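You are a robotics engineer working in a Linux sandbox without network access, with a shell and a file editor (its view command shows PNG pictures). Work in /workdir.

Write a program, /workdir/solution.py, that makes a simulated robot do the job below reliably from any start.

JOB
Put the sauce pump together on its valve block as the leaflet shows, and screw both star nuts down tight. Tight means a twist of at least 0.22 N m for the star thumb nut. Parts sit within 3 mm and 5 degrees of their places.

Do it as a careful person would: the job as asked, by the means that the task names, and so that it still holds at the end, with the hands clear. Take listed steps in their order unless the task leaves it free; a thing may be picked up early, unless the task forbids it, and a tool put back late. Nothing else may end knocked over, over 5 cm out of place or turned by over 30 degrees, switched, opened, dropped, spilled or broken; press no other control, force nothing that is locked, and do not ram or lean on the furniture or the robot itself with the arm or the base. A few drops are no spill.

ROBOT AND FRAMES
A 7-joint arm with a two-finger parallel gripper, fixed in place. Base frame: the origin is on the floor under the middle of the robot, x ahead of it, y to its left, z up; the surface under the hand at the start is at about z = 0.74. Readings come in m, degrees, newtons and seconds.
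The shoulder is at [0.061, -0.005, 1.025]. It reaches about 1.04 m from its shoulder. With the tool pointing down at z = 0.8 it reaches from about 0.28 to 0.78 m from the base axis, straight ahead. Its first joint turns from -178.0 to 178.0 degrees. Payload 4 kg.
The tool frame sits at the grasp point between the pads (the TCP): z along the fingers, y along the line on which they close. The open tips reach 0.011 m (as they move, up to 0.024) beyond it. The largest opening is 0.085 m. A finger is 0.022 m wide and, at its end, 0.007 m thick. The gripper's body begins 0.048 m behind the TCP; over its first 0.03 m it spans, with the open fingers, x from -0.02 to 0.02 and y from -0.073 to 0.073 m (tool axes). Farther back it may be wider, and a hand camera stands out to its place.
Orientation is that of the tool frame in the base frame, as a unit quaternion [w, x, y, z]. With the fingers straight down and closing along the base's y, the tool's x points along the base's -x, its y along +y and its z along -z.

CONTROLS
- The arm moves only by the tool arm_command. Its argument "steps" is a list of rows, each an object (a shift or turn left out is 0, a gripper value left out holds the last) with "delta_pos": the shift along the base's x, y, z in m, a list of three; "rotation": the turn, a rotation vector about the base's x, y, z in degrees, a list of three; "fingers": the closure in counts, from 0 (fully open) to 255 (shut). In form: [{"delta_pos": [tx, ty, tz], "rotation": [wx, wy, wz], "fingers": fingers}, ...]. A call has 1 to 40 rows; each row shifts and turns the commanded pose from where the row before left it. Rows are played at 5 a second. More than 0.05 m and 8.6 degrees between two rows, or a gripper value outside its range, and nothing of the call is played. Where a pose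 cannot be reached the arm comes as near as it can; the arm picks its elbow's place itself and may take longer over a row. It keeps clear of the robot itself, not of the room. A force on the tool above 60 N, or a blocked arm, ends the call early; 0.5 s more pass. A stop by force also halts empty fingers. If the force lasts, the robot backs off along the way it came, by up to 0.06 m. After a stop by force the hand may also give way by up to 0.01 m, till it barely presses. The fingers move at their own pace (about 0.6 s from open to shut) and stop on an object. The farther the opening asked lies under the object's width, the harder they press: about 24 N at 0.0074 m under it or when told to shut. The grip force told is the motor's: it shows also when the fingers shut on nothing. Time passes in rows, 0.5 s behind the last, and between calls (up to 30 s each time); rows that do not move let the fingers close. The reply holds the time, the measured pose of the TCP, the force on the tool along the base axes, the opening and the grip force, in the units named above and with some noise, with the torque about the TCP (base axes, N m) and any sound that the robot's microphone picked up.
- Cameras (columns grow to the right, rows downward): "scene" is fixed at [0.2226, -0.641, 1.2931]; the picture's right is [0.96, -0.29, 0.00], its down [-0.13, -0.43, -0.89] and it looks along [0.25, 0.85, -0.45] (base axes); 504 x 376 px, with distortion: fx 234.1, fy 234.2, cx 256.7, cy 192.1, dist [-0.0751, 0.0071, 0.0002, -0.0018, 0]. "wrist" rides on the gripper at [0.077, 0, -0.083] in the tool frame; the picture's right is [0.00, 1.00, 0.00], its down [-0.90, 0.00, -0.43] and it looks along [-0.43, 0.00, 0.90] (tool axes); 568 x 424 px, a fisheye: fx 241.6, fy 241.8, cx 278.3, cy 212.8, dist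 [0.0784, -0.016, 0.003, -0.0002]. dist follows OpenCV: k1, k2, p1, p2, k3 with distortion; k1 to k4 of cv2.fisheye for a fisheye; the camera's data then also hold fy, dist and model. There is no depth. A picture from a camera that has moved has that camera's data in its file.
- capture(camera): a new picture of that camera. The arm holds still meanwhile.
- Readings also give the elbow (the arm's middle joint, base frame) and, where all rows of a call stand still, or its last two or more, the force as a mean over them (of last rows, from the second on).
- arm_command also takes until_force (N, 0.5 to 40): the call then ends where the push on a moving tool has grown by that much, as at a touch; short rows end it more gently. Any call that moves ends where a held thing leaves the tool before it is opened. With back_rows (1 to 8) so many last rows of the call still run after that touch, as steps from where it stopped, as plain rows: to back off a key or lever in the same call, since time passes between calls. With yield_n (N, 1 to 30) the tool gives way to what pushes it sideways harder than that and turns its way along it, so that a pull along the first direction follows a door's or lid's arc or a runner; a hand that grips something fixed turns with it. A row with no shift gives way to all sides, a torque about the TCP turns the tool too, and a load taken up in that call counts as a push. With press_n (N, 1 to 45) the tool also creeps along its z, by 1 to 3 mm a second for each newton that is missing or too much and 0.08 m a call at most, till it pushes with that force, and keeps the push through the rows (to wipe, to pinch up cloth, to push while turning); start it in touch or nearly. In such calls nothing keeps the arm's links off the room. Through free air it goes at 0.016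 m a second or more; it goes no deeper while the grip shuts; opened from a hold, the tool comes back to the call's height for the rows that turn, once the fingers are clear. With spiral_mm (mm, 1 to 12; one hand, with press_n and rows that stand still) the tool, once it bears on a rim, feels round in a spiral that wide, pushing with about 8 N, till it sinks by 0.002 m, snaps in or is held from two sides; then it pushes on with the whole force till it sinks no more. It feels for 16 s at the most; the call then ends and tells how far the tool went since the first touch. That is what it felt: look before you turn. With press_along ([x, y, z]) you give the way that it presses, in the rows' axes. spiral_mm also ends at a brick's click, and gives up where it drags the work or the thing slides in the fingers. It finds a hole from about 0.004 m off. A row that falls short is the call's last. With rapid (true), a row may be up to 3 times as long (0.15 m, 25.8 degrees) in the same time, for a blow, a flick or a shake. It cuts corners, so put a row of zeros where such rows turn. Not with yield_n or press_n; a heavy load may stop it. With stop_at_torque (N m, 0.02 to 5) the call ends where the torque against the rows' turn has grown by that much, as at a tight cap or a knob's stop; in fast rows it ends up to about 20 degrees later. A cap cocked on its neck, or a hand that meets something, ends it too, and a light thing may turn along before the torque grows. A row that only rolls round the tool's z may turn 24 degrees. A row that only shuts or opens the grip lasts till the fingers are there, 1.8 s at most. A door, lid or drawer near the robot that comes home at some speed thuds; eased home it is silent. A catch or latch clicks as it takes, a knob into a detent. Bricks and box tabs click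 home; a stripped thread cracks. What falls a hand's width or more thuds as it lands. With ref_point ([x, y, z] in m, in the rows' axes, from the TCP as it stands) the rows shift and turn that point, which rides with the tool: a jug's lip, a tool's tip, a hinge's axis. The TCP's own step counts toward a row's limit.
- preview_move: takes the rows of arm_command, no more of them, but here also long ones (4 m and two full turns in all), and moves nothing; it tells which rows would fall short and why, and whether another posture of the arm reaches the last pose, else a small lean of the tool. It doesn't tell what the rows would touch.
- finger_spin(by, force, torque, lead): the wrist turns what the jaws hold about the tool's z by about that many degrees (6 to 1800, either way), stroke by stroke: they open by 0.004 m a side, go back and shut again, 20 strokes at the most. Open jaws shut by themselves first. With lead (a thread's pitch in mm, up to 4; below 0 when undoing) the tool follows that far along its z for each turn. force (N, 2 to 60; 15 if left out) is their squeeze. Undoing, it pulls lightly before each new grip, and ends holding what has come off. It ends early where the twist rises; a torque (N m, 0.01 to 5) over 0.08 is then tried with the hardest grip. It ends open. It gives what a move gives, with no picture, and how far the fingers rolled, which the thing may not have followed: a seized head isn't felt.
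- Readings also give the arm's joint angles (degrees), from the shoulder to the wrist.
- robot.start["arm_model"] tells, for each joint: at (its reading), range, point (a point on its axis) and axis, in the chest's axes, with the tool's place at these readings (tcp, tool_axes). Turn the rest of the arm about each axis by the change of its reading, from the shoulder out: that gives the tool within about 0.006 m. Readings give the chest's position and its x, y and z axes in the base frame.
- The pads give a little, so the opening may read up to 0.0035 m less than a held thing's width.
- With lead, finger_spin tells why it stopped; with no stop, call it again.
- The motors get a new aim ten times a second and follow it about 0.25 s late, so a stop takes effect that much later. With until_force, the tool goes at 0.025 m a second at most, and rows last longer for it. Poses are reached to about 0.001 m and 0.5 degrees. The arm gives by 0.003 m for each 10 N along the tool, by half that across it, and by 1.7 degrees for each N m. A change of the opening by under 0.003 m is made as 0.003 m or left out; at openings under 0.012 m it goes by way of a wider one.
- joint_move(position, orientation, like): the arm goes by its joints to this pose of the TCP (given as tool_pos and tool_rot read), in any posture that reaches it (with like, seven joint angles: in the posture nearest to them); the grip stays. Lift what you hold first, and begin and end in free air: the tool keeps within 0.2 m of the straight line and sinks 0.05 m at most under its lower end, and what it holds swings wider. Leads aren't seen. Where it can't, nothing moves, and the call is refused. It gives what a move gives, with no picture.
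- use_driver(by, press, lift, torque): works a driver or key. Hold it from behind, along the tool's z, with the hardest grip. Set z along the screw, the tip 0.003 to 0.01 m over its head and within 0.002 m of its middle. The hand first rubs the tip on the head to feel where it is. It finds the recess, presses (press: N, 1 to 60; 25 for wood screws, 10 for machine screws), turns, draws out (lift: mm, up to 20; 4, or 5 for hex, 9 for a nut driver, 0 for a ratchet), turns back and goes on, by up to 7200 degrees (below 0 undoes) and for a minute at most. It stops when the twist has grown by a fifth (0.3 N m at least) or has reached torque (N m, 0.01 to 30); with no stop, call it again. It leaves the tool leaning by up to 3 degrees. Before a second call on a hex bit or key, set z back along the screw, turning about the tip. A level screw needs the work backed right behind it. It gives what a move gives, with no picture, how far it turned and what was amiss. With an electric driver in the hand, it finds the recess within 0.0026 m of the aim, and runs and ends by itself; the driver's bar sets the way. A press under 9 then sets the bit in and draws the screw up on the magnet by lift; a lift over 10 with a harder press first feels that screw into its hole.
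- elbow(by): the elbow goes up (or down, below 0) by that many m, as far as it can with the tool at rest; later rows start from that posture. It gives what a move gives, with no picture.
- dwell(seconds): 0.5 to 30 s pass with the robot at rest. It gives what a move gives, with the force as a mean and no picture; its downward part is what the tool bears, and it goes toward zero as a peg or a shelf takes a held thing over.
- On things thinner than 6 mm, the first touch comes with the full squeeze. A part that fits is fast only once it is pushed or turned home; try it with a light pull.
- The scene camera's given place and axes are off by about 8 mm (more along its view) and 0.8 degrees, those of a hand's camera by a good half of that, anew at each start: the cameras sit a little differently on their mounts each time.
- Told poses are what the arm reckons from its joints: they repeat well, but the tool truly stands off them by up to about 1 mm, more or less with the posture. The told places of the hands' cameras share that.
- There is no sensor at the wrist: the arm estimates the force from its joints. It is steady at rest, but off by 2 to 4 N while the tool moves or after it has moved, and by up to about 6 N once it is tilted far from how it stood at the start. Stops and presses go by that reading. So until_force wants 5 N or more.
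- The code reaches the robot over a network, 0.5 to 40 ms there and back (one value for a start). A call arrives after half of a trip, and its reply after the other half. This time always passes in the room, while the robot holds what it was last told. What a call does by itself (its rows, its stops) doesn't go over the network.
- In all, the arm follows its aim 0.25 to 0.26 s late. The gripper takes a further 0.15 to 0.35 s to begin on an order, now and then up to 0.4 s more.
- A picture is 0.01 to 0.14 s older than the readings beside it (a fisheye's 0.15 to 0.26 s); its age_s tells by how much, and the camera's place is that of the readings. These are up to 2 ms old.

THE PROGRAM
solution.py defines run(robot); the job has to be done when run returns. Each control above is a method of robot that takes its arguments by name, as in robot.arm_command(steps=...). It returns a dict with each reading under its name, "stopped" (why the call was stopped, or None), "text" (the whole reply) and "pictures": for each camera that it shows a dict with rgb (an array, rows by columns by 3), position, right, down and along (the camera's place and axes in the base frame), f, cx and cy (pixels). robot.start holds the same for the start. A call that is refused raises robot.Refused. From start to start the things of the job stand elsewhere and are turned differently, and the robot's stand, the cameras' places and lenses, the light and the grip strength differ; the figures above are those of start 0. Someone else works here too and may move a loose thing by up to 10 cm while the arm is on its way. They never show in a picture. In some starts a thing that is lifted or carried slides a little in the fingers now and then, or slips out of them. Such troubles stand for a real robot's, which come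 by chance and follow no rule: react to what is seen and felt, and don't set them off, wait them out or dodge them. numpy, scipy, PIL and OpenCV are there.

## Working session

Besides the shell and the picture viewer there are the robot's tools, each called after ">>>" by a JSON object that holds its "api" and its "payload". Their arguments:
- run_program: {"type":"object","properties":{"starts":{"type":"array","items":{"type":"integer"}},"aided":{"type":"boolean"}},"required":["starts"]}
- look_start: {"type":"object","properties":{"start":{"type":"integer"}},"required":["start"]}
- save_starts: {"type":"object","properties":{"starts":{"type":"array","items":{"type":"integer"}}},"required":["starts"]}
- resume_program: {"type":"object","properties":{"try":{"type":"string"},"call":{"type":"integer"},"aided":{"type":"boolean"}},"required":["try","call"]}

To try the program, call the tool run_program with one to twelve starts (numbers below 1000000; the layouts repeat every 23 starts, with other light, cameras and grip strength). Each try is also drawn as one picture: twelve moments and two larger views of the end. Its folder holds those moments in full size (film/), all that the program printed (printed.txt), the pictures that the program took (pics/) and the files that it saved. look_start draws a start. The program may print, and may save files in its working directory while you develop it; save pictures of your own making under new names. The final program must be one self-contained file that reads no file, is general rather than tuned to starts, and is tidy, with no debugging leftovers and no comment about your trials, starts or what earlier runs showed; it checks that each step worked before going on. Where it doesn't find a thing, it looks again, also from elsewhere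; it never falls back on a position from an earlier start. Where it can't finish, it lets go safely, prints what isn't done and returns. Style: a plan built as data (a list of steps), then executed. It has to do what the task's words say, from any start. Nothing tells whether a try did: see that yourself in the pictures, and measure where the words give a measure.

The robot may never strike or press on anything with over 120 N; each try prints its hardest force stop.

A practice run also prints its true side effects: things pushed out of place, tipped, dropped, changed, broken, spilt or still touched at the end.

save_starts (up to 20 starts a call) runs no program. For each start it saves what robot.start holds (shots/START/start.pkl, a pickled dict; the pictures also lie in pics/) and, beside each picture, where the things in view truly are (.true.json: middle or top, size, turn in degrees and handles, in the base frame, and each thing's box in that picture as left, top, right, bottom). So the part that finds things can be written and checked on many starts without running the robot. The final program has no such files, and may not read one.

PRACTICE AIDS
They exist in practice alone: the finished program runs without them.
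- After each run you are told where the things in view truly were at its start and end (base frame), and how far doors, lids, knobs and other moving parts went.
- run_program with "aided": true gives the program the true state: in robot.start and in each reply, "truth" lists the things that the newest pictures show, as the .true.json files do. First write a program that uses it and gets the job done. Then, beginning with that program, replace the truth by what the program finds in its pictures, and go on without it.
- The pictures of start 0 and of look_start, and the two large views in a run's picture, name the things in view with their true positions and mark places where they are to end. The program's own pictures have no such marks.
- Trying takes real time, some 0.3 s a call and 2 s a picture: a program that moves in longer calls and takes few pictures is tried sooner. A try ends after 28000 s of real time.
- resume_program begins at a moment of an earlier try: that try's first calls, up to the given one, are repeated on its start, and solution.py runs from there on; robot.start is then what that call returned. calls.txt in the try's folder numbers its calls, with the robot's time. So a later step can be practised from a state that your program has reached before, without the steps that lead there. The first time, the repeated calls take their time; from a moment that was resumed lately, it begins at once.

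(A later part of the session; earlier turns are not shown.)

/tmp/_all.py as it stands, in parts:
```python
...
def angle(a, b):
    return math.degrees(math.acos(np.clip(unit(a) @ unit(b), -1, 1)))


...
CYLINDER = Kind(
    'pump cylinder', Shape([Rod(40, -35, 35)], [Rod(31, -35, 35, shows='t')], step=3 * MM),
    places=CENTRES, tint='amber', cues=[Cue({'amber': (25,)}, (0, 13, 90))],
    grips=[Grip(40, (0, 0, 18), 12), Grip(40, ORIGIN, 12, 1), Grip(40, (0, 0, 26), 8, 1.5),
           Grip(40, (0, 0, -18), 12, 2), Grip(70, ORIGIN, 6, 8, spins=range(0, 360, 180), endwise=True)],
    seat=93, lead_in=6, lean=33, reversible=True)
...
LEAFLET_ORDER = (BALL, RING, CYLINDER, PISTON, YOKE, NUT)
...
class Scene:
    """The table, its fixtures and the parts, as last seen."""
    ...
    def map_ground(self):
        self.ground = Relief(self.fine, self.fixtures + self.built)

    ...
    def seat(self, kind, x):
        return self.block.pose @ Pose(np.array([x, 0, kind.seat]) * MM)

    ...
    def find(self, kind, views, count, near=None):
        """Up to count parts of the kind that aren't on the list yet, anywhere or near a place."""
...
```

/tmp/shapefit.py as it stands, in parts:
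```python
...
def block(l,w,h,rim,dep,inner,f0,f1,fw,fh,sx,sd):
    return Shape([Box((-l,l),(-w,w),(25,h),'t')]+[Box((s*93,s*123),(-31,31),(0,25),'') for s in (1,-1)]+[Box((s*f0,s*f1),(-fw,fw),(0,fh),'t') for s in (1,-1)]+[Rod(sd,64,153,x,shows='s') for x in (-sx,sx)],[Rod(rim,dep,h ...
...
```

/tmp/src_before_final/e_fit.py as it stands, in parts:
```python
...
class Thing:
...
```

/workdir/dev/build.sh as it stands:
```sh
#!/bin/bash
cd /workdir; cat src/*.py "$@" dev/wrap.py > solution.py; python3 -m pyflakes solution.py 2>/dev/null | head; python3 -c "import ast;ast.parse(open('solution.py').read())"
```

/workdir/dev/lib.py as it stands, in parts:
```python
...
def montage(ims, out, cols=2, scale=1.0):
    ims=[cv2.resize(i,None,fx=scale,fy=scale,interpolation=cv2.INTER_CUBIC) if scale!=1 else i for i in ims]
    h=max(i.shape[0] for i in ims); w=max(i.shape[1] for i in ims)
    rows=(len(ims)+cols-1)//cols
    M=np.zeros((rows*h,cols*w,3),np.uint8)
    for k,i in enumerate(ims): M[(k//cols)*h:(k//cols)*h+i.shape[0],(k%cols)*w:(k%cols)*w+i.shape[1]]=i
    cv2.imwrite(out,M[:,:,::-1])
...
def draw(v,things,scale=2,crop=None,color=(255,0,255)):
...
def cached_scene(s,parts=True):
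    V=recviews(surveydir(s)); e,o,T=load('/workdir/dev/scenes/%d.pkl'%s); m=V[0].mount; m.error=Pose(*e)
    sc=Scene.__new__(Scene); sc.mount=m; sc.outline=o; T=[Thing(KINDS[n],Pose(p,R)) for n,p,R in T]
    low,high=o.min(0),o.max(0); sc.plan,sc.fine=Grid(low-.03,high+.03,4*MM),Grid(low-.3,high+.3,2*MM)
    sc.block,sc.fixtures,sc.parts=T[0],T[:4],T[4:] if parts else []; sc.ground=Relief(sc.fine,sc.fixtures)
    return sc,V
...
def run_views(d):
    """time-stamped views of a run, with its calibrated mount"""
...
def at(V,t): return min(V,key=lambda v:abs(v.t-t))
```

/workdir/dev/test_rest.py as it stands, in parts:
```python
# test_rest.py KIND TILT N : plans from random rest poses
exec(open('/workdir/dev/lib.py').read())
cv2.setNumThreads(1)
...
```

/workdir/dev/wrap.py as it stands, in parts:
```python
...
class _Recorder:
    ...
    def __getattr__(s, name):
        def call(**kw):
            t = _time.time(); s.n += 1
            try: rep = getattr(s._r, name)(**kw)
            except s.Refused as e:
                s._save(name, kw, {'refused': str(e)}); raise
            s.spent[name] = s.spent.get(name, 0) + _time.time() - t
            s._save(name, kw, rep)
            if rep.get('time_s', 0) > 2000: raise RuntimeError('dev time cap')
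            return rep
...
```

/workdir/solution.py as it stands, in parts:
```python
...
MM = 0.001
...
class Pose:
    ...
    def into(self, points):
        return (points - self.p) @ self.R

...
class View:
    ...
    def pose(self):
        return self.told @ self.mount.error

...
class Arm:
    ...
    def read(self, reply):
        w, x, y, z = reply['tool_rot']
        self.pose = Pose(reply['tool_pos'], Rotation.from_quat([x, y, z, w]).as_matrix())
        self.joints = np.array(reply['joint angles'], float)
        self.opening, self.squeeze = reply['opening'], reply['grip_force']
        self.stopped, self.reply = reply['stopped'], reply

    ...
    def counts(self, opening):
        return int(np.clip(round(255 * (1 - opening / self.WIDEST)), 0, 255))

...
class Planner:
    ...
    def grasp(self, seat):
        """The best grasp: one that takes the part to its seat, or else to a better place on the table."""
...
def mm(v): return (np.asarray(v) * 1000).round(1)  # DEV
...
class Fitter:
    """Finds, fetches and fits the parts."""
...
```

>>> {"api": "resume_program", "payload": {"try": "031_start100", "call": 264, "aided": false}}

```text
start 100: the program ran to its end; ended at 461 s after 47 calls; force stops 0; side effects: none; picture: runs/039_start100/film.png
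truly, at the start (base frame, m): valve ball middle [0.429, 0.188, 0.751], turned -100.0 degrees; seal ring middle [0.493, 0.545, 0.76], turned 90.0 degrees; pump cylinder middle [0.562, 0.666, 0.775], turned 29.0 degrees; piston middle [0.377, 0.212, 0.784], turned 42.0 degrees; seal ring middle [0.493, 0.47, 0.76], turned 90.0 degrees; pump cylinder middle [0.747, 0.5, 0.775], turned -52.0 degrees; piston middle [0.485, -0.082, 0.792], turned -33.0 degrees; valve ball middle [0.691, 0.248, 0.751], turned 137.0 degrees; seal ring middle [0.493, 0.395, 0.76], turned 90.0 degrees; pump cylinder middle [0.341, 0.341, 0.775], turned -80.0 degrees; piston middle [0.68, -0.013, 0.784], turned 37.0 degrees; yoke bar middle [0.385, -0.233, 0.762], turned 163.0 degrees; star thumb nut middle [0.679, 0.133, 0.75], turned -157.0 degrees; star thumb nut middle [0.351, 0.028, 0.75], turned 179.0 degrees; piston drain board middle [0.46, -0.158, 0.75], turned -85.0 degrees
truly, at the end (base frame, m): pump cylinder middle [0.545, 0.17, 0.833], turned -61.0 degrees; piston middle [0.544, 0.228, 0.842], turned 26.0 degrees; pump cylinder middle [0.544, 0.228, 0.833], turned 21.0 degrees; piston middle [0.545, 0.171, 0.842], turned -3.0 degrees; pump cylinder middle [0.546, 0.112, 0.833], turned -106.0 degrees; piston middle [0.545, 0.112, 0.842], turned 52.0 degrees; yoke bar middle [0.545, 0.171, 0.875], turned -90.0 degrees; star thumb nut middle [0.679, 0.133, 0.75], turned -157.0 degrees; star thumb nut middle [0.351, 0.028, 0.75], turned 179.0 degrees; leaflet middle [0.835, 0.17, 0.873], turned -93.0 degrees; seal drain board middle [0.505, 0.47, 0.749], turned -90.0 degrees; piston drain board middle [0.46, -0.158, 0.75], turned -85.0 degrees
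 379.3    stop lag 1.2 stopped in row 14: the force on the tool changed by as much as was asked; the commanded pose now lies on the row's line, as far along as the tool got [-0.4, -1.0, 1.0]
 408.8 round [461.8 158.3 964.3] nut 0.69 tilt 0 bar 0.93 tilt 3 lacking 0
 408.8 shove yoke bar [466.8 163.5 782.4] [-34.6 -20.    0. ] True slant 15
 416.3    stop lag 0.8 stopped in row 9: the force on the tool changed by as much as was asked; the commanded pose now lies on the row's line, as far along as the tool got [-1.4, 0.8, 0.7]
yoke: no yoke bar lay so that the hand could take it
 438.5 round [437.5 139.9 744.2] nut 0.73 tilt 0 bar 0.96 tilt 0 lacking 0
 438.5 grasp yoke bar [438.3 140.4 747. ] tilt 0 cost 4.4 slant 0 grip 1 open 64
 442.1 grasp yoke bar [438.4 140.4 746.9] tilt 0 cost 4.0 slant 0 grip 1 open 64
True
```

```bash
cd /workdir; cat > dev/stress.py <<'EOF'


# ---- practice only: drops parts at random, to exercise the recovery
_F = []; _init = Fitter.__init__
def _new_init(s, robot): _init(s, robot); _F.append(s)
Fitter.__init__ = _new_init
_rng = np.random.default_rng(); _plain = _Recorder.__getattr__; _dropped = []
def _getattr(s, name):
    call = _plain(s, name)
    def dropping(**kw):
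        f = _F[0] if _F else None
        if name != 'arm_command' or not f or not f.grasp or len(kw) > 1 or any('fingers' in r for r in kw['steps']): return call(**kw)
        rows, kind = kw['steps'], f.grasp.kind
        across = np.hypot(*np.sum([r['delta_pos'] for r in rows], 0)[:2]) > 0.05
        odds = ODDS[kind.name.split()[-1]] * (1 if across else 0.08) / (1 + 2 * _dropped.count(kind))
        if _rng.random() > odds: return call(**kw)
        k = int(_rng.integers(len(rows))); rows = [dict(r) for r in rows[:k + 5]]
        rows[k]['fingers'] = f.arm.counts(f.grasp.release + 0.004); _dropped.append(kind)
        call(steps=rows[:38] + [{'delta_pos': [0, 0, 0]}] * 2)
        rep = dict(call(steps=[{'fingers': f.arm.counts(f.grasp.width - kind.squeeze * MM)}]))
        print('%6.1f DROP' % rep['time_s'], kind.name, mm(f.scene.block.pose.into(np.array(rep['tool_pos']))))
        rep['stopped'] = 'the held thing left the tool'
        return rep
    return dropping
_Recorder.__getattr__ = _getattr
ODDS = dict(ball=0.15, ring=0.35, cylinder=0.35, piston=0.35, bar=0.5, nut=0.6)
EOF
sed -i 's/> 2000: raise/> 2400: raise/' dev/wrap.py; sh dev/build.sh; cat dev/stress.py >> solution.py; python3 -c "import ast;ast.parse(open('solution.py').read())"
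```

```text
(no output)
```

>>> {"api": "run_program", "payload": {"starts": [105,106,107,108,109,110,111], "aided": true}}

```text
start 105: the program ran to its end; ended at 1412 s after 591 calls; force stops 0; side effects: none; picture: runs/040_start105/film.png
truly, at the start (base frame, m): valve ball middle [0.116, 0.604, 0.751], turned -26.0 degrees; seal ring middle [0.256, 0.63, 0.76], turned 134.0 degrees; pump cylinder middle [0.556, 0.407, 0.775], turned -110.0 degrees; piston middle [0.72, 0.24, 0.792], turned -43.0 degrees; valve ball middle [0.491, 0.503, 0.751], turned -170.0 degrees; seal ring middle [0.308, 0.576, 0.76], turned 134.0 degrees; pump cylinder middle [0.308, 0.736, 0.783], turned 132.0 degrees; piston middle [0.828, 0.206, 0.792], turned 48.0 degrees; valve ball middle [0.338, 0.369, 0.751], turned -66.0 degrees; seal ring middle [0.36, 0.522, 0.76], turned 134.0 degrees; pump cylinder middle [0.402, 0.249, 0.775], turned -53.0 degrees; piston middle [0.722, 0.082, 0.792], turned -38.0 degrees; yoke bar middle [0.81, -0.012, 0.753], turned -162.0 degrees; star thumb nut middle [0.438, 0.298, 0.75], turned 152.0 degrees; star thumb nut middle [0.473, 0.255, 0.75], turned -47.0 degrees; piston drain board middle [0.749, 0.119, 0.75], turned -65.0 degrees
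truly, at the end (base frame, m): piston middle [0.473, 0.37, 0.843], turned 59.0 degrees; piston middle [0.513, 0.328, 0.842], turned 79.0 degrees; piston middle [0.554, 0.287, 0.842], turned -8.0 degrees; yoke bar middle [0.513, 0.329, 0.875], turned -45.0 degrees; star thumb nut middle [0.436, 0.405, 0.892], turned -37.0 degrees; star thumb nut middle [0.589, 0.252, 0.892], turned -146.0 degrees; seal drain board middle [0.317, 0.584, 0.749], turned -46.0 degrees; leaflet middle [0.758, 0.547, 0.873], turned -44.0 degrees

start 106: the program ran to its end; ended at 1331 s after 697 calls; force stops 0; side effects: pump tube on the floor; picture: runs/040_start106/film.png
truly, at the start (base frame, m): valve ball middle [0.405, 0.715, 0.751], turned -92.0 degrees; seal ring middle [0.211, 0.557, 0.76], turned 135.0 degrees; pump cylinder middle [0.162, 0.381, 0.775], turned -2.0 degrees; piston middle [0.573, -0.021, 0.784], turned 179.0 degrees; valve ball middle [0.26, 0.32, 0.751], turned 139.0 degrees; seal ring middle [0.264, 0.504, 0.76], turned 135.0 degrees; pump cylinder middle [0.337, 0.332, 0.775], turned 92.0 degrees; piston middle [0.554, 0.189, 0.784], turned 173.0 degrees; valve ball middle [0.308, 0.546, 0.759], turned -96.0 degrees; seal ring middle [0.317, 0.451, 0.76], turned 135.0 degrees; pump cylinder middle [0.542, 0.404, 0.775], turned -94.0 degrees; piston middle [0.595, 0.329, 0.784], turned 116.0 degrees; yoke bar middle [0.797, -0.038, 0.758], turned -90.0 degrees; star thumb nut middle [0.672, 0.315, 0.75], turned -106.0 degrees; star thumb nut middle [0.421, 0.233, 0.75], turned -125.0 degrees; seal drain board middle [0.272, 0.513, 0.749], turned -45.0 degrees
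truly, at the end (base frame, m): valve ball middle [0.471, 0.369, 0.781], turned -60.0 degrees; pump cylinder middle [0.554, 0.288, 0.833], turned -77.0 degrees; piston middle [0.573, -0.021, 0.784], turned 179.0 degrees; seal ring middle [0.472, 0.37, 0.795], turned -31.0 degrees; pump cylinder middle [0.513, 0.328, 0.833], turned 76.0 degrees; piston middle [0.554, 0.189, 0.784], turned 173.0 degrees; piston middle [0.595, 0.329, 0.784], turned 116.0 degrees; yoke bar middle [0.797, -0.038, 0.758], turned -90.0 degrees; star thumb nut middle [0.672, 0.315, 0.75], turned -106.0 degrees; star thumb nut middle [0.421, 0.231, 0.75], turned -126.0 degrees; piston drain board middle [0.697, 0.088, 0.75], turned -45.0 degrees

start 107: the program ran to its end; ended at 981 s after 527 calls; force stops 0; side effects: none; picture: runs/040_start107/film.png
truly, at the start (base frame, m): valve ball middle [0.431, 0.158, 0.751], turned -157.0 degrees; seal ring middle [0.591, 0.301, 0.76], turned 89.0 degrees; pump cylinder middle [0.637, 0.07, 0.775], turned 22.0 degrees; piston middle [0.597, -0.041, 0.784], turned -88.0 degrees; valve ball middle [0.459, 0.074, 0.751], turned 4.0 degrees; seal ring middle [0.59, 0.226, 0.76], turned 89.0 degrees; pump cylinder middle [0.552, 0.033, 0.775], turned 106.0 degrees; piston middle [0.756, -0.235, 0.751], turned -67.0 degrees; valve ball middle [0.776, 0.275, 0.751], turned 115.0 degrees; seal ring middle [0.59, 0.151, 0.76], turned 89.0 degrees; pump cylinder middle [0.424, 0.318, 0.775], turned -97.0 degrees; piston middle [0.542, -0.257, 0.792], turned -154.0 degrees; yoke bar middle [0.473, -0.49, 0.758], turned 50.0 degrees; star thumb nut middle [0.46, -0.103, 0.75], turned -68.0 degrees; star thumb nut middle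 [0.676, -0.477, 0.758], turned -80.0 degrees; seal drain board middle [0.602, 0.226, 0.749], turned -91.0 degrees
truly, at the end (base frame, m): seal ring middle [0.645, -0.137, 0.795], turned 29.0 degrees; pump cylinder middle [0.637, 0.07, 0.775], turned 22.0 degrees; piston middle [0.597, -0.041, 0.784], turned -88.0 degrees; seal ring middle [0.645, -0.08, 0.795], turned 59.0 degrees; pump cylinder middle [0.475, 0.029, 0.775], turned 106.0 degrees; piston middle [0.756, -0.235, 0.751], turned -67.0 degrees; seal ring middle [0.642, 0.077, 0.812], turned -124.0 degrees; pump cylinder middle [0.424, 0.318, 0.775], turned -97.0 degrees; piston middle [0.542, -0.257, 0.792], turned -154.0 degrees; yoke bar middle [0.473, -0.49, 0.758], turned 50.0 degrees; star thumb nut middle [0.46, -0.103, 0.75], turned -68.0 degrees; star thumb nut middle [0.676, -0.477, 0.758], turned -80.0 degrees; piston drain board middle [0.57, -0.375, 0.75], turned -80.0 degrees

start 108: the program ran to its end; ended at 1181 s after 506 calls; force stops 0; side effects: none; picture: runs/040_start108/film.png
truly, at the start (base frame, m): valve ball middle [0.605, 0.402, 0.751], turned -31.0 degrees; seal ring middle [0.39, 0.596, 0.76], turned 93.0 degrees; pump cylinder middle [0.452, 0.693, 0.759], turned -178.0 degrees; piston middle [0.429, -0.026, 0.792], turned 41.0 degrees; valve ball middle [0.584, 0.271, 0.751], turned 70.0 degrees; seal ring middle [0.394, 0.521, 0.76], turned 93.0 degrees; pump cylinder middle [0.305, 0.324, 0.775], turned 164.0 degrees; piston middle [0.715, -0.187, 0.784], turned -46.0 degrees; valve ball middle [0.419, 0.274, 0.751], turned 54.0 degrees; seal ring middle [0.398, 0.446, 0.76], turned 93.0 degrees; pump cylinder middle [0.285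, 0.553, 0.783], turned -18.0 degrees; piston middle [0.649, 0.092, 0.784], turned -116.0 degrees; yoke bar middle [0.351, 0.153, 0.751], turned -88.0 degrees; star thumb nut middle [0.634, -0.113, 0.75], turned 167.0 degrees; star thumb nut middle [0.278, -0.088, 0.75], turned -98.0 degrees; piston drain board middle [0.455, -0.08, 0.75], turned -90.0 degrees
truly, at the end (base frame, m): pump cylinder middle [0.495, 0.279, 0.833], turned -120.0 degrees; piston middle [0.496, 0.221, 0.842], turned 71.0 degrees; pump cylinder middle [0.495, 0.221, 0.833], turned -63.0 degrees; piston middle [0.495, 0.279, 0.842], turned 14.0 degrees; pump cylinder middle [0.495, 0.163, 0.833], turned -62.0 degrees; piston middle [0.495, 0.163, 0.842], turned -102.0 degrees; yoke bar middle [0.495, 0.22, 0.875], turned -90.0 degrees; star thumb nut middle [0.495, 0.112, 0.892], turned 117.0 degrees; star thumb nut middle [0.495, 0.328, 0.892], turned -65.0 degrees; seal drain board middle [0.406, 0.522, 0.749], turned -87.0 degrees; leaflet middle [0.792, 0.182, 0.873], turned -89.0 degrees

start 109: the program ran to its end; ended at 1350 s after 585 calls; force stops 0; side effects: none; picture: runs/040_start109/film.png
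truly, at the start (base frame, m): valve ball middle [0.392, 0.534, 0.751], turned -170.0 degrees; seal ring middle [0.569, 0.459, 0.76], turned 87.0 degrees; pump cylinder middle [0.392, 0.39, 0.759], turned 87.0 degrees; piston middle [0.6, -0.088, 0.792], turned -119.0 degrees; valve ball middle [0.674, 0.581, 0.751], turned -37.0 degrees; seal ring middle [0.565, 0.385, 0.76], turned 87.0 degrees; pump cylinder middle [0.498, 0.617, 0.775], turned -145.0 degrees; piston middle [0.439, -0.024, 0.784], turned 170.0 degrees; valve ball middle [0.381, 0.055, 0.751], turned 132.0 degrees; seal ring middle [0.562, 0.31, 0.76], turned 87.0 degrees; pump cylinder middle [0.391, 0.478, 0.775], turned -59.0 degrees; piston middle [0.655, -0.034, 0.784], turned 90.0 degrees; yoke bar middle [0.603, -0.303, 0.765], turned -82.0 degrees; star thumb nut middle [0.441, -0.128, 0.75], turned -164.0 degrees; star thumb nut middle [0.496, 0.068, 0.75], turned 52.0 degrees
truly, at the end (base frame, m): pump cylinder middle [0.595, 0.178, 0.833], turned -105.0 degrees; piston middle [0.596, 0.063, 0.842], turned -104.0 degrees; pump cylinder middle [0.595, 0.121, 0.833], turned 154.0 degrees; piston middle [0.595, 0.178, 0.842], turned -158.0 degrees; pump cylinder middle [0.595, 0.063, 0.833], turned -89.0 degrees; piston middle [0.595, 0.121, 0.842], turned 108.0 degrees; yoke bar middle [0.595, 0.121, 0.875], turned -90.0 degrees; star thumb nut middle [0.595, 0.228, 0.892], turned -150.0 degrees; star thumb nut middle [0.595, 0.012, 0.892], turned 147.0 degrees; seal drain board middle [0.577, 0.384, 0.749], turned -93.0 degrees; leaflet middle [0.881, 0.236, 0.873], turned -84.0 degrees

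start 110: the program ran to its end; ended at 1049 s after 612 calls; force stops 0; side effects: pump tube on the floor; picture: runs/040_start110/film.png
truly, at the start (base frame, m): valve ball middle [0.321, 0.282, 0.751], turned -121.0 degrees; seal ring middle [0.493, 0.445, 0.76], turned 90.0 degrees; pump cylinder middle [0.459, 0.139, 0.775], turned 52.0 degrees; piston middle [0.472, 0.032, 0.784], turned -89.0 degrees; valve ball middle [0.315, 0.12, 0.751], turned -66.0 degrees; seal ring middle [0.493, 0.37, 0.76], turned 90.0 degrees; pump cylinder middle [0.557, 0.328, 0.783], turned -139.0 degrees; piston middle [0.553, -0.407, 0.784], turned -6.0 degrees; valve ball middle [0.315, 0.398, 0.751], turned 70.0 degrees; seal ring middle [0.493, 0.295, 0.76], turned 90.0 degrees; pump cylinder middle [0.524, 0.529, 0.775], turned -80.0 degrees; piston middle [0.405, -0.408, 0.784], turned -100.0 degrees; yoke bar middle [0.49, -0.23, 0.765], turned -90.0 degrees; star thumb nut middle [0.327, -0.075, 0.75], turned -157.0 degrees; star thumb nut middle [0.318, -0.161, 0.75], turned -126.0 degrees; piston drain board middle [0.505, -0.23, 0.75], turned -90.0 degrees
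truly, at the end (base frame, m): pump cylinder middle [0.545, 0.012, 0.833], turned 22.0 degrees; piston middle [0.472, 0.032, 0.784], turned -89.0 degrees; pump cylinder middle [0.336, 0.258, 0.02], turned 26.0 degrees; piston middle [0.553, -0.407, 0.784], turned -6.0 degrees; pump cylinder middle [0.546, 0.069, 0.833], turned -140.0 degrees; piston middle [0.405, -0.408, 0.784], turned -100.0 degrees; yoke bar middle [0.49, -0.23, 0.765], turned -90.0 degrees; star thumb nut middle [0.327, -0.075, 0.75], turned -157.0 degrees; star thumb nut middle [0.318, -0.161, 0.75], turned -126.0 degrees; piston drain board middle [0.505, -0.23, 0.75], turned -90.0 degrees

start 111: the program ran to its end; ended at 485 s after 298 calls; force stops 3, the hardest at 73 N; side effects: none; picture: runs/040_start111/film.png
truly, at the start (base frame, m): valve ball middle [0.575, 0.265, 0.751], turned -83.0 degrees; seal ring middle [0.503, 0.626, 0.76], turned 79.0 degrees; pump cylinder middle [0.302, 0.327, 0.775], turned -131.0 degrees; piston middle [0.425, -0.273, 0.784], turned -13.0 degrees; valve ball middle [0.611, 0.55, 0.759], turned -71.0 degrees; seal ring middle [0.489, 0.552, 0.76], turned 79.0 degrees; pump cylinder middle [0.287, 0.454, 0.775], turned -144.0 degrees; piston middle [0.358, -0.075, 0.792], turned 86.0 degrees; valve ball middle [0.553, 0.517, 0.759], turned 134.0 degrees; seal ring middle [0.476, 0.478, 0.76], turned 79.0 degrees; pump cylinder middle [0.388, 0.311, 0.775], turned 120.0 degrees; piston middle [0.59, 0.104, 0.784], turned 148.0 degrees; yoke bar middle [0.377, 0.035, 0.76], turned 166.0 degrees; star thumb nut middle [0.344, 0.249, 0.75], turned -167.0 degrees; star thumb nut middle [0.341, -0.178, 0.758], turned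 -88.0 degrees
truly, at the end (base frame, m): seal ring middle [0.495, 0.277, 0.795], turned 165.0 degrees; pump cylinder middle [0.767, -0.373, 0.759], turned 135.0 degrees; piston middle [0.425, -0.273, 0.784], turned -13.0 degrees; pump cylinder middle [0.494, 0.162, 0.833], turned 171.0 degrees; piston middle [0.358, -0.075, 0.792], turned 86.0 degrees; pump cylinder middle [0.496, 0.221, 0.833], turned 105.0 degrees; piston middle [0.59, 0.104, 0.784], turned 148.0 degrees; yoke bar middle [0.377, 0.035, 0.76], turned 166.0 degrees; star thumb nut middle [0.344, 0.249, 0.75], turned -167.0 degrees; star thumb nut middle [0.341, -0.178, 0.758], turned -88.0 degrees; piston drain board middle [0.446, -0.075, 0.75], turned -90.0 degrees; leaflet middle [0.774, 0.136, 0.873], turned -93.0 degrees
```

```bash
cd /workdir; for s in 105 106 107 108 109 110 111; do echo "== $s: $(grep DROP runs/040_start$s/log.txt | awk '{printf "%s %s; ", $1, $4}')"; done; for s in 106 110; do echo; grep -A9 "DROP pump" runs/040_start$s/log.txt | grep -v "^--" | cut -c1-170 | tail -24; done
```

```text
== 105: 153.3 ball; 229.8 ring; 305.6 cylinder; 411.4 [; 682.0 bar; 715.4 bar; 870.4 thumb; 905.0 thumb; 
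== 106: 127.5 ball; 165.6 ring; 223.2 ring; 307.4 cylinder; 
== 107: 115.2 ball; 169.3 ring; 246.9 ring; 
== 108: 233.3 cylinder; 329.5 cylinder; 558.4 bar; 645.1 thumb; 749.2 thumb; 
== 109: 66.2 ball; 315.9 cylinder; 460.9 [; 498.5 bar; 592.2 thumb; 
== 110: 200.5 cylinder; 348.8 cylinder; 
== 111: 109.2 ball; 221.3 ring; 307.8 cylinder; 

 307.4 DROP pump cylinder [ 53.   85.6 123.2]
 307.4    stop lag 0.0 the held thing left the tool [2.4, 0.4, -0.3]
fit the seal ring at 58 mm along the block: the pump cylinder left the fingers
 324.6 round [414.6 306.4 863.3] cylinder 0.85 tilt 0 nut 0.78 tilt 0 piston 0.80 tilt 0 piston 0.76 tilt 0 ring 0.89 tilt 2 lacking 1
 340.8 round [512.6 329.5 740. ] cylinder 0.85 tilt 0 nut 0.78 tilt 0 nut 0.73 tilt 0 piston 0.80 tilt 0 piston 0.76 tilt 0 ring 0.91 tilt 6 lacking 1
 372.9 survey bar 0.89 ring 0.87 cylinder 0.79 cylinder 0.77 cylinder 0.34 nut 0.73 nut 0.72 piston 0.76 piston 0.72 piston 0.71
 405.2 round [333.3 339.  775. ] ring 0.94 tilt 16 cylinder 0.84 tilt 0 cylinder 0.85 tilt 0 cylinder 0.86 tilt 0 nut 0.72 tilt 0 lacking 0
 405.2 grasp seal ring [353.6 463.1 756.5] tilt 16 cost 1.4 slant 0 grip 0 open 57
 413.2    watch seal ring True 0.91 (0.94) 0.0 0.1 -0.1/0.6 0.9 -1.0 | TRUE 0.4 -1.2 -0.4 tilt 17 (17)
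 413.2 grasp seal ring [353.6 463.2 756.4] tilt 17 cost 0.8 slant 1 grip 0 open 57

 200.5 DROP pump cylinder [  3.8 -10.4 238.1]
 200.5    stop lag 0.0 the held thing left the tool [0.2, 2.5, -1.9]
fit the pump cylinder at -58 mm along the block: the pump cylinder left the fingers
 217.5    sighting 0.16 1113 0.4 -1.0 0.3/-1.1 -0.0 0.0 | TRUE -85.0 126.8 -58.1 tilt 0 (0)
 217.5    sighting 0.07 1764 0.4 0.0 0.1/-0.2 0.2 -0.0 | TRUE -85.0 68.8 -58.1 tilt 0 (0)
 217.5    sighting 0.04 1432 0.7 -0.2 -0.2/-0.0 -0.4 0.0 | TRUE -85.0 10.8 -58.1 tilt 0 (0)
 217.5 round [554.5  74.  978.2] cylinder 0.83 tilt 0 piston 0.75 tilt 0 lacking 1
 250.4 survey bar 0.89 cylinder 0.81 cylinder 0.76 cylinder 0.70 nut 0.69 nut 0.67 piston 0.76 piston 0.74 piston 0.71
 250.4 grasp pump cylinder [458.4 139.1 774.9] tilt 0 cost 0.1 slant 0 grip 0 open 58
 263.6    watch pump cylinder True 0.83 (0.81) -0.1 0.0 -0.0/0.0 0.0 -1.1 | TRUE 0.7 -0.1 0.1 tilt 0 (0)
 348.8 DROP pump cylinder [223.2 256.  180. ]
 348.8    stop lag 0.0 the held thing left the tool [-1.7, 3.8, -1.2]
fit the pump cylinder at 58 mm along the block: the pump cylinder left the fingers
 372.0 round [288.1 293.4 920.1]  lacking 1
 450.6 survey bar 0.88 nut 0.70 nut 0.70 piston 0.72 piston 0.67 piston 0.64
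fit the pump cylinder at 58 mm along the block: no pump cylinder lay so that the hand could take it
 470.9 round [ 250.5 -329.4 1038.8] bar 0.88 tilt 0 piston 0.84 tilt 0 lacking 1
 550.7 survey bar 0.89 nut 0.68 nut 0.67 piston 0.74 piston 0.73 piston 0.72
fit the pump cylinder at 58 mm along the block: no pump cylinder lay so that the hand could take it
 570.8 round [ 351.5 -244.6 1040.1] bar 0.90 tilt 0 nut 0.72 tilt 0 nut 0.75 tilt 0 piston 0.80 tilt 0 lacking 1
```

```bash
cd /workdir && grep -n "DROP" runs/040_start111/log.txt; awk '/DROP pump/{f=1} f' runs/040_start111/log.txt | cut -c1-250 | tail -45
```

```text
22: 109.2 DROP valve ball [294.4 -55.   64.7]
78: 221.3 DROP seal ring [  2.2   3.6 104.3]
117: 307.8 DROP pump cylinder [ -0.1   0.1 137.6]
 429.1    closed 39.6 19.6 off -0.3 1.0 -0.3/0.1 -0.1 0.2 |
 429.1    taken 0.80 0.4 0.2 -0.1/0.2 -0.0 0.0 | TRUE 2.2 -0.0 -0.3 tilt 0 (0)
 430.9    hold 0.80 -0.0 0.0 0.0/0.2 0.0 0.0 | 0.80 -0.1 0.0 0.1/0.2 0.0 0.0 | A TRUE 1.4 -0.0 -0.6 tilt 0 (0)
 430.9 seat pump cylinder cost 0.0 drop 0.0
 434.1    stop lag 0.0  [-4.7, 3.9, 40.4]
 434.1    repose [  58.6   40.1   53.8   91.4  -35.    65.8 -101.8] [  27.   34.    0.   92.   -0.   55. -132.]
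 435.6    stop lag 0.0  [-1.3, -1.1, -0.8]
 441.0    stop lag 0.0  [-6.0, -0.8, 38.5]
fit the pump cylinder at 0 mm along the block: the arm did not reach its goal
 441.0 seat pump cylinder cost 0.0 drop 0.0
 442.6    stop lag 0.0 stopped in row 5: the force on the tool passed its limit at 73 N (the readings are from after the stop); the commanded pose is now the measured one [-1.7, 0.5, 4.0]
fit the pump cylinder at 0 mm along the block: the hand met something on its way
 442.6 seat pump cylinder cost 0.0 drop 0.0
 444.3    stop lag 0.0  [-5.2, -2.8, 36.9]
 444.3    repose [  28.1   31.9    2.5   90.6   -1.8   56.9 -130. ] [  27.   34.    0.   92.   -0.   55. -132.]
 445.9    stop lag 0.0  [-1.1, 0.3, -2.7]
 448.9    stop lag 0.0  [-5.0, -3.4, 36.2]
fit the pump cylinder at 0 mm along the block: the arm did not reach its goal
 448.9 seat pump cylinder cost 0.0 drop 0.0
 450.5    stop lag 0.0 stopped in row 6: the force on the tool passed its limit at 60 N (the readings are from after the stop); the commanded pose is now the measured one [-0.3, -0.4, 1.9]
fit the pump cylinder at 0 mm along the block: the hand met something on its way
 450.5 seat pump cylinder cost 0.0 drop 0.0
 452.2    stop lag 0.0  [-6.0, -0.7, 31.5]
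 452.2    repose [  28.4   32.3    2.8   90.6   -2.2   56.9 -129.8] [  27.   34.    0.   92.   -0.   55. -132.]
 453.8    stop lag 0.0  [-0.2, -0.7, -1.7]
 456.8    stop lag 0.0  [-5.0, -3.3, 31.8]
fit the pump cylinder at 0 mm along the block: the arm did not reach its goal
 456.8 seat pump cylinder cost 0.0 drop 0.0
 458.4    stop lag 0.0 stopped in row 6: the force on the tool passed its limit at 64 N (the readings are from after the stop); the commanded pose is now the measured one [-2.1, 0.7, 4.7]
fit the pump cylinder at 0 mm along the block: the hand met something on its way
 458.4 seat pump cylinder cost 0.0 drop 0.0
 460.1    stop lag 0.0  [-7.6, -3.9, 32.3]
 460.1    repose [  28.3   32.4    2.9   90.3   -2.3   57.3 -129.7] [  27.   34.    0.   92.   -0.   55. -132.]
 461.7    stop lag 0.0  [1.1, 0.7, -3.2]
 464.7    stop lag 0.0  [-4.1, -3.8, 31.2]
fit the pump cylinder at 0 mm along the block: the arm did not reach its goal
Not done: fit the pump cylinder at 0 mm along the block; fit the pump cylinder at 58 mm along the block; fit the piston at -58 mm along the block; fit the piston at 0 mm along the block; fit the piston at 58 mm along the block; fit the yoke bar at 0 
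 464.7 aside pump cylinder [ 668. -162.  775.] tilt 0 drop 0.0
 468.8    stop lag 0.0  [-0.8, 0.4, -1.9]
 468.8    repose [  -9.8   55.6   12.8   59.8  -11.7   66.3 -127.8] [ -15.   54.    0.   59.   -0.   67. -135.]
 474.5    hold 0.14 -0.0 0.1 0.1/0.4 -0.0 -0.0 | 0.41 -15.0 -0.0 -0.2/-0.2 -7.7 -0.0 | B TRUE -1.1 -0.9 -30.8 tilt 1 (0)
 474.5 aside pump cylinder [ 668. -162.  775.] tilt 0 drop 0.0
 476.6    hold 0.39 0.2 -0.1 -1.7/-0.2 0.4 -0.0 | 0.39 -0.4 -0.1 -1.3/-0.3 1.5 -0.0 | A TRUE 14.4 -0.5 -30.4 tilt 8 (0)
 479.3    down -0.1 -0.2 -3.7/0.0 0.0 -0.1 |
real 488 cpu 80 {'capture': 101, 'arm_command': 258, 'joint_move': 7} t0 1798188316
```

```bash
cd /workdir && sed -n '112,150p' runs/040_start111/log.txt | cut -c1-200; echo; echo 107; awk '/246.9 DROP/{f=1} f' runs/040_start107/log.txt | cut -c1-170 | head -14; echo 106; tail -n +150 runs/040_start106/log.txt | grep -v -E "watch|sighting|hold|closed|taken" | cut -c1-170 | head -30
```

```text
 298.9    taken 0.80 -0.2 0.1 0.0/0.2 -0.3 0.0 | TRUE 0.5 -0.9 0.3 tilt 0 (0)
 300.7    hold 0.83 -0.0 -0.0 0.0/0.0 -0.3 -0.0 | 0.82 0.0 -0.0 -0.0/0.0 -0.3 0.0 | A TRUE 0.2 -0.3 -0.2 tilt 0 (0)
 300.7 seat pump cylinder cost 0.0 drop 0.0
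 303.5    hold 0.63 -0.1 0.0 0.3/0.1 0.0 0.0 | 0.64 -0.4 -0.0 0.6/0.0 0.2 0.0 | A TRUE 0.4 -0.1 0.0 tilt 0 (0)
 303.5    block 0.1 -0.0 0.7/0.0 -0.0 -0.0 | 0.89 1236
 307.8 DROP pump cylinder [ -0.1   0.1 137.6]
 307.8    stop lag 0.0 the held thing left the tool [0.4, 1.8, -2.5]
fit the pump cylinder at 0 mm along the block: the pump cylinder left the fingers
 325.1    sighting 0.29 1506 0.2 0.1 -0.3/0.6 -0.0 -0.0 | TRUE 2.0 -2.8 3.0 tilt 11 (0)
 325.1    sighting 0.03 1545 -0.1 -0.2 0.1/-0.4 0.5 -0.0 | TRUE 2.1 -60.8 3.0 tilt 11 (0)
 325.1 round [494.9 220.7 877.6] bar 0.90 tilt 12 nut 0.76 tilt 0 piston 0.76 tilt 0 lacking 1
 412.1 survey bar 0.89 cylinder 0.74 nut 0.71 nut 0.62 piston 0.76 piston 0.68 piston 0.51
 412.1 grasp pump cylinder [301.9 327.5 775. ] tilt 0 cost 0.2 slant 0 grip 0 open 58
 421.6    watch pump cylinder True 0.86 (0.74) 0.2 -0.2 -0.0/0.0 0.0 -0.2 | TRUE -0.0 -0.3 0.0 tilt 0 (0)
 421.6 grasp pump cylinder [302.  327.3 775. ] tilt 0 cost 0.2 slant 0 grip 0 open 58
 423.4    watch pump cylinder True 0.84 (0.74) -0.3 0.3 -0.0/0.0 0.0 -0.0 | TRUE 0.2 -0.5 0.1 tilt 0 (0)
 429.1    closed 39.6 19.6 off -0.3 1.0 -0.3/0.1 -0.1 0.2 |
 429.1    taken 0.80 0.4 0.2 -0.1/0.2 -0.0 0.0 | TRUE 2.2 -0.0 -0.3 tilt 0 (0)
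 430.9    hold 0.80 -0.0 0.0 0.0/0.2 0.0 0.0 | 0.80 -0.1 0.0 0.1/0.2 0.0 0.0 | A TRUE 1.4 -0.0 -0.6 tilt 0 (0)
 430.9 seat pump cylinder cost 0.0 drop 0.0
 434.1    stop lag 0.0  [-4.7, 3.9, 40.4]
 434.1    repose [  58.6   40.1   53.8   91.4  -35.    65.8 -101.8] [  27.   34.    0.   92.   -0.   55. -132.]
 435.6    stop lag 0.0  [-1.3, -1.1, -0.8]
 441.0    stop lag 0.0  [-6.0, -0.8, 38.5]
fit the pump cylinder at 0 mm along the block: the arm did not reach its goal
 441.0 seat pump cylinder cost 0.0 drop 0.0
 442.6    stop lag 0.0 stopped in row 5: the force on the tool passed its limit at 73 N (the readings are from after the stop); the commanded pose is now the measured one [-1.7, 0.5, 4.0]
fit the pump cylinder at 0 mm along the block: the hand met something on its way
 442.6 seat pump cylinder cost 0.0 drop 0.0
 444.3    stop lag 0.0  [-5.2, -2.8, 36.9]
 444.3    repose [  28.1   31.9    2.5   90.6   -1.8   56.9 -130. ] [  27.   34.    0.   92.   -0.   55. -132.]
 445.9    stop lag 0.0  [-1.1, 0.3, -2.7]
 448.9    stop lag 0.0  [-5.0, -3.4, 36.2]
fit the pump cylinder at 0 mm along the block: the arm did not reach its goal
 448.9 seat pump cylinder cost 0.0 drop 0.0
 450.5    stop lag 0.0 stopped in row 6: the force on the tool passed its limit at 60 N (the readings are from after the stop); the commanded pose is now the measured one [-0.3, -0.4, 1.9]
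fit the pump cylinder at 0 mm along the block: the hand met something on its way
 450.5 seat pump cylinder cost 0.0 drop 0.0
 452.2    stop lag 0.0  [-6.0, -0.7, 31.5]

107
 246.9 DROP seal ring [ 58.5  -0.3 192.4]
 246.9    stop lag 0.0 the held thing left the tool [0.0, 1.6, 0.6]
fit the seal ring at 58 mm along the block: the seal ring left the fingers
 263.2    sighting 0.00 797 0.1 -0.2 -1.7/-0.1 -0.1 -0.0 | TRUE 0.2 -57.8 -0.4 tilt 0 (0)
 263.2 round [645.1 -21.6 932.3] piston 0.72 tilt 0 cylinder 0.69 tilt 0 ring 0.77 tilt 0 lacking 1
 281.2 round [644.8 -80.2 740. ] piston 0.72 tilt 0 piston 0.71 tilt 99 piston 0.64 tilt 0 ring 0.80 tilt 2 lacking 1
 355.0 survey bar 0.88 cylinder 0.80 cylinder 0.76 cylinder 0.70 nut 0.73 nut 0.67 piston 0.68 piston 0.67 piston 0.63
fit the seal ring at 58 mm along the block: no seal ring lay so that the hand could take it
 372.6 round [ 350.6 -244.6 1039.6] bar 0.88 tilt 5 nut 0.73 tilt 0 piston 0.72 tilt 0 lacking 1
 443.8 survey bar 0.90 cylinder 0.78 cylinder 0.75 cylinder 0.68 nut 0.74 nut 0.71 piston 0.65 piston 0.64 piston 0.62
fit the seal ring at 58 mm along the block: no seal ring lay so that the hand could take it
 459.2 round [ 416.5 -130.  1040.4] cylinder 0.75 tilt 0 nut 0.74 tilt 0 piston 0.75 tilt 0 piston 0.64 tilt 0 lacking 1
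 475.0    sighting 0.00 923 0.1 -0.1 -0.1/0.1 0.0 -0.0 | TRUE 0.2 -57.8 -0.4 tilt 0 (0)
 475.0 round [644.8 -80.2 740. ] piston 0.75 tilt 0 piston 0.64 tilt 0 piston 0.69 tilt 95 ring 0.68 tilt 0 lacking 1
106
 601.2    left 0.3 -0.1 -0.3/0.2 0.2 -0.1 | [-0.6, -1.3, 1.9] [0.07, -0.06, -0.02]
fit the pump cylinder at 58 mm along the block: no pump cylinder lay so that the hand could take it
 621.1 round [513.  329.2 908.3] nut 0.73 tilt 0 nut 0.72 tilt 0 piston 0.75 tilt 0 piston 0.77 tilt 0 lacking 1
 696.1 survey bar 0.89 nut 0.71 nut 0.71 piston 0.77 piston 0.72 piston 0.70
fit the pump cylinder at 58 mm along the block: no pump cylinder lay so that the hand could take it
 715.9 round [ 418.2  132.4 1039.3] nut 0.72 tilt 0 piston 0.82 tilt 0 lacking 1
 731.9 round [512.6 329.5 740. ] nut 0.71 tilt 0 nut 0.72 tilt 0 piston 0.82 tilt 0 piston 0.79 tilt 0 lacking 1
 810.0 survey bar 0.89 nut 0.74 nut 0.71 piston 0.76 piston 0.73 piston 0.72
fit the pump cylinder at 58 mm along the block: no pump cylinder lay so that the hand could take it
 827.7 round [ 435.5   68.1 1040.2] nut 0.71 tilt 0 piston 0.82 tilt 0 piston 0.82 tilt 0 lacking 1
 844.0 round [512.6 329.5 740. ] nut 0.74 tilt 0 nut 0.71 tilt 0 piston 0.82 tilt 0 piston 0.78 tilt 0 lacking 1
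 920.8 survey bar 0.89 nut 0.75 nut 0.72 piston 0.71 piston 0.69 piston 0.69
fit the pump cylinder at 58 mm along the block: no pump cylinder lay so that the hand could take it
 941.1 round [ 441.6    2.3 1041. ] piston 0.85 tilt 0 lacking 1
1010.3 survey bar 0.89 nut 0.71 nut 0.70 piston 0.75 piston 0.69 piston 0.69
fit the pump cylinder at 58 mm along the block: no pump cylinder lay so that the hand could take it
1030.3 round [ 418.7  132.5 1040.2] nut 0.73 tilt 0 piston 0.82 tilt 0 lacking 1
1046.3 round [512.6 329.5 740. ] nut 0.71 tilt 0 nut 0.73 tilt 0 piston 0.77 tilt 0 piston 0.82 tilt 0 lacking 1
1123.4 survey bar 0.88 nut 0.74 nut 0.71 piston 0.76 piston 0.75 piston 0.72
fit the pump cylinder at 58 mm along the block: no pump cylinder lay so that the hand could take it
1141.2 round [ 435.6   68.2 1040.7] nut 0.71 tilt 0 piston 0.81 tilt 0 piston 0.82 tilt 0 lacking 1
1157.5 round [512.6 329.5 740. ] nut 0.74 tilt 0 nut 0.72 tilt 0 piston 0.81 tilt 0 piston 0.76 tilt 0 lacking 1
1234.9 survey bar 0.89 nut 0.74 nut 0.73 piston 0.75 piston 0.71 piston 0.69
fit the pump cylinder at 58 mm along the block: no pump cylinder lay so that the hand could take it
1255.7 round [ 442.1    1.6 1041.5] piston 0.84 tilt 0 lacking 1
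1326.4 survey bar 0.89 nut 0.71 nut 0.70 piston 0.76 piston 0.70 piston 0.69
fit the pump cylinder at 58 mm along the block: no pump cylinder lay so that the hand could take it
Not done: fit the pump cylinder at 58 mm along the block; fit the piston at -58 mm along the block; fit the piston at 0 mm along the block; fit the piston at 58 mm along 
real 1171 cpu 255 {'capture': 318, 'arm_command': 533} t0 1798188340
```

```bash
cd /workdir && cat > dev/t_cock.py <<'EOF'
exec(open('/workdir/dev/lib.py').read())
d='runs/040_start111'; V=run_views(d); k=V.index(at(V,325.1)); W=V[k-2:k+1]
sc,_=cached_scene(23+111%23); sc.block.pose=V[0].block
sc.parts=[Thing(k,sc.seat(k,x),seat=x) for k in LEAFLET_ORDER[:2] for x in k.places]+[Thing(CYLINDER,sc.seat(CYLINDER,-58),seat=-58)]; sc.map_ground()
_s=Scene.search; got=[]
def search(s,kind,cue,seed,views):
    p=_s(s,kind,cue,seed,views); print('seed',mm(sc.block.pose.into(seed)),'->',mm(sc.block.pose.into(p.pose.p)),round(angle(p.pose.axis,Z)),'%.2f'%p.score); got.append(p); return p
Scene.search=search
F=sc.find(CYLINDER,W,1,sc.block.pose.p)
print([(mm(sc.block.pose.into(p.pose.p)),p.score) for p in F])
c=sc.seat(CYLINDER,0).p
montage([draw(v,F or got[:1],3,(c,(60,60))) for v in W],'/workdir/view/cock.png',3)
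EOF
python3 dev/t_cock.py; cat src/e_fit.py | sed -n 1,140p
```

```text
seed [-16.8   6.9  60. ] -> [ -3.3  -2.7 102.1] 12 0.48
seed [-16.8   6.9  60. ] -> [ -6.6   0.  103. ] 17 0.34
[(array([ -3.3,  -2.7, 102.1]), np.float64(0.4772531947913688))]
# ---------------------------------------------------------------- fitting shapes to pictures

@dataclass(eq=False)
class Thing:
    kind: Kind
    pose: Pose
    score: float = 0.0
    views: tuple = ()
    seat: float = None       # mm along the block, once it is built in
    in_hand: bool = False
    form: Squashed = None

    @property
    def shape(self):
        return self.form or self.kind.shape

    @property
    def skin(self):
        return self.pose.out(self.shape.skin)

    @property
    def standing(self):
        return self.kind is BALL or abs(self.pose.axis[2]) > 0.9

    def hides(self, point, eye):
        return self.shape.hides(self.pose.into(point[None]), self.pose.into(eye))[0]


def visible_edges(thing, view, others=()):
    """The thing's edge points that this view shows: places, pixels, image normals and lengths in pixels."""
    eye = view.pose.p
    own, tangents = thing.shape.outline(thing.pose.into(eye))
    points = thing.pose.out(own)
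    pixels = view.project(points)
    keep = np.flatnonzero(view.frames(pixels))
    keep = keep[~thing.shape.hides(own[keep], thing.pose.into(eye))]
    doubtful = view.sample(view.clear, pixels[keep]) < 0.99
    if doubtful.any():
        keep = np.delete(keep, np.flatnonzero(doubtful)[view.behind_hand(points[keep[doubtful]])])
    sight = unit(thing.pose.p - eye)
    for other in others:
        aside = np.linalg.norm(np.cross(other.pose.p - eye, sight))
        if other is not thing and len(keep) and aside < other.shape.reach + thing.shape.reach:
            keep = keep[~other.shape.hides(other.pose.into(points[keep]), other.pose.into(eye))]
    along = view.project(points[keep] + 1e-4 * tangents[keep] @ thing.pose.R.T) - pixels[keep]
    lengths = np.linalg.norm(along, axis=1) * 1e4 * thing.shape.step
    return points[keep], pixels[keep], unit(along)[:, ::-1] * [1, -1], lengths


def find_edges(view, pixels, normals, reach):
    """For each edge point, the offset along its normal to the best step in the picture, and that step's size."""
    offsets = np.arange(-round(2 * reach) - 2, round(2 * reach) + 3) / 2
    line = pixels[:, None] + offsets[:, None] * normals[:, None]
    side = (normals[:, ::-1] * [1, -1])[:, None]
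    profile = sum(view.sample(view.smooth, line + k * side) for k in (-1, 0, 1)) / 3
    step = np.sqrt(((profile[:, 2:] - profile[:, :-2])**2).mean(2))
    left, middle, right = step[:, :-2], step[:, 1:-1], step[:, 2:]
    offsets = offsets[2:-2]
    merit = np.where((middle >= left) & (middle > right), middle, 0) * np.exp(-0.7 * (offsets / reach)**2)
    rows, best = np.arange(len(pixels)), merit.argmax(1)
    left, middle, right = left[rows, best], middle[rows, best], right[rows, best]
    fraction = np.clip((left - right) / np.minimum(left - 2 * middle + right, -1e-6) / 2, -0.5, 0.5)
    return offsets[best] + fraction / 2, np.where(merit[rows, best] > 0, middle, 0)


def nearest_views(views, point, count, others=()):
    """The views that show the point largest, hidden neither by the hand nor by the other things."""
    showing = [view for view in views if view.sample(view.clear, view.project(point[None]))[0] > 0.5
               and not any(other.hides(point, view.pose.p) for other in others)]
    return sorted(showing, key=lambda view: -view.scale(point))[:count]


def agreement(thing, views, others=(), shifts=np.zeros((1, 3))):
    """How well the pictures' edges follow the thing's outline (-1 to 1) for each shift, and how much was seen."""
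    total, weight = np.zeros(len(shifts)), 10.0
    for view in views:
        points, pixels, normals, lengths = visible_edges(thing, view, others)
        if len(points):
            moved = pixels + np.tensordot(shifts, view.slopes(points), 1)
            field = view.sample(view.field(view.scale(thing.pose.p)), moved)
            total += (field * doubled(normals)).sum(2) @ lengths
            weight += lengths.sum()
    return total / weight, weight


def latitude(shift, degrees, frame=np.eye(3)):
    """The information matrix of a pose known to so many mm and degrees along the frame's axes."""
    axes = np.kron(np.eye(2), frame)
    return axes @ np.diag(np.r_[np.multiply(shift, MM), np.radians(degrees)]**-2.0) @ axes.T


FLAT = latitude((30, 30, 0.05), (0.02, 0.02, 20))
LOOSE = latitude((15, 15, 3), (6, 6, 20))


def fit(things, priors, views, reaches, others=(), mount=None):
    """Moves the things (and the camera's mount, if given) until their outlines lie on the pictures' edges."""
    starts = [thing.pose for thing in things]
    size = 6 + 6 * len(things)
    for reach in reaches:
        matrix, vector = np.zeros((size, size)), np.zeros(size)
        known = [(latitude((4, 4, 8), (0.5, 0.5, 0.5)), mount.error.twist_from(Pose())) if mount
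                 else (1e14 * np.eye(6), np.zeros(6))]
        known += [(prior, thing.pose.twist_from(start)) for prior, thing, start in zip(priors, things, starts)]
        for k, (prior, away) in enumerate(known):
            matrix[6 * k:6 * k + 6, 6 * k:6 * k + 6] += prior
            vector[6 * k:6 * k + 6] -= prior @ away
        for (k, thing), view in itertools.product(enumerate(things, 1), views):
            points, pixels, normals, lengths = visible_edges(thing, view, others)
            if len(points) < 6:
                continue
            span = np.clip(reach * np.median(view.scale(points)), 1.5, 12)
            offsets, steps = find_edges(view, pixels, normals, span)
            weights = 4 * ramp(steps, 0, 10)**2 * ramp(lengths, 0, 3) / (1 + (offsets / (0.3 * span))**2)
            slope = (view.slopes(points) * normals).sum(2).T
            rows = np.hstack([-slope @ view.told.R, -np.cross(points - view.pose.p, slope) @ view.told.R,
                              slope, np.cross(points - thing.pose.p, slope)])
            where = np.r_[0:6, 6 * k:6 * k + 6]
            matrix[np.ix_(where, where)] += rows.T @ (rows * weights[:, None])
            vector[where] += rows.T @ (weights * offsets)
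        change = np.linalg.solve(matrix, vector).reshape(-1, 6)
        if mount:
            mount.error = mount.error.nudged(change[0])
        for thing, twist in zip(things, change[1:]):
            thing.pose = thing.pose.nudged(twist)


class Grid:
    """Square cells over a stretch of the table's plane."""

    def __init__(self, low, high, cell):
        self.low, self.cell = np.array(low[:2]), cell
        self.shape = tuple(np.ceil((np.array(high[:2]) - self.low) / cell).astype(int)[::-1] + 1)

    def points(self, height):
        rows, columns = np.indices(self.shape)
        return np.dstack([self.low[0] + columns * self.cell, self.low[1] + rows * self.cell,
                          np.full(self.shape, TABLE + height)])

    def cells(self, points):
```

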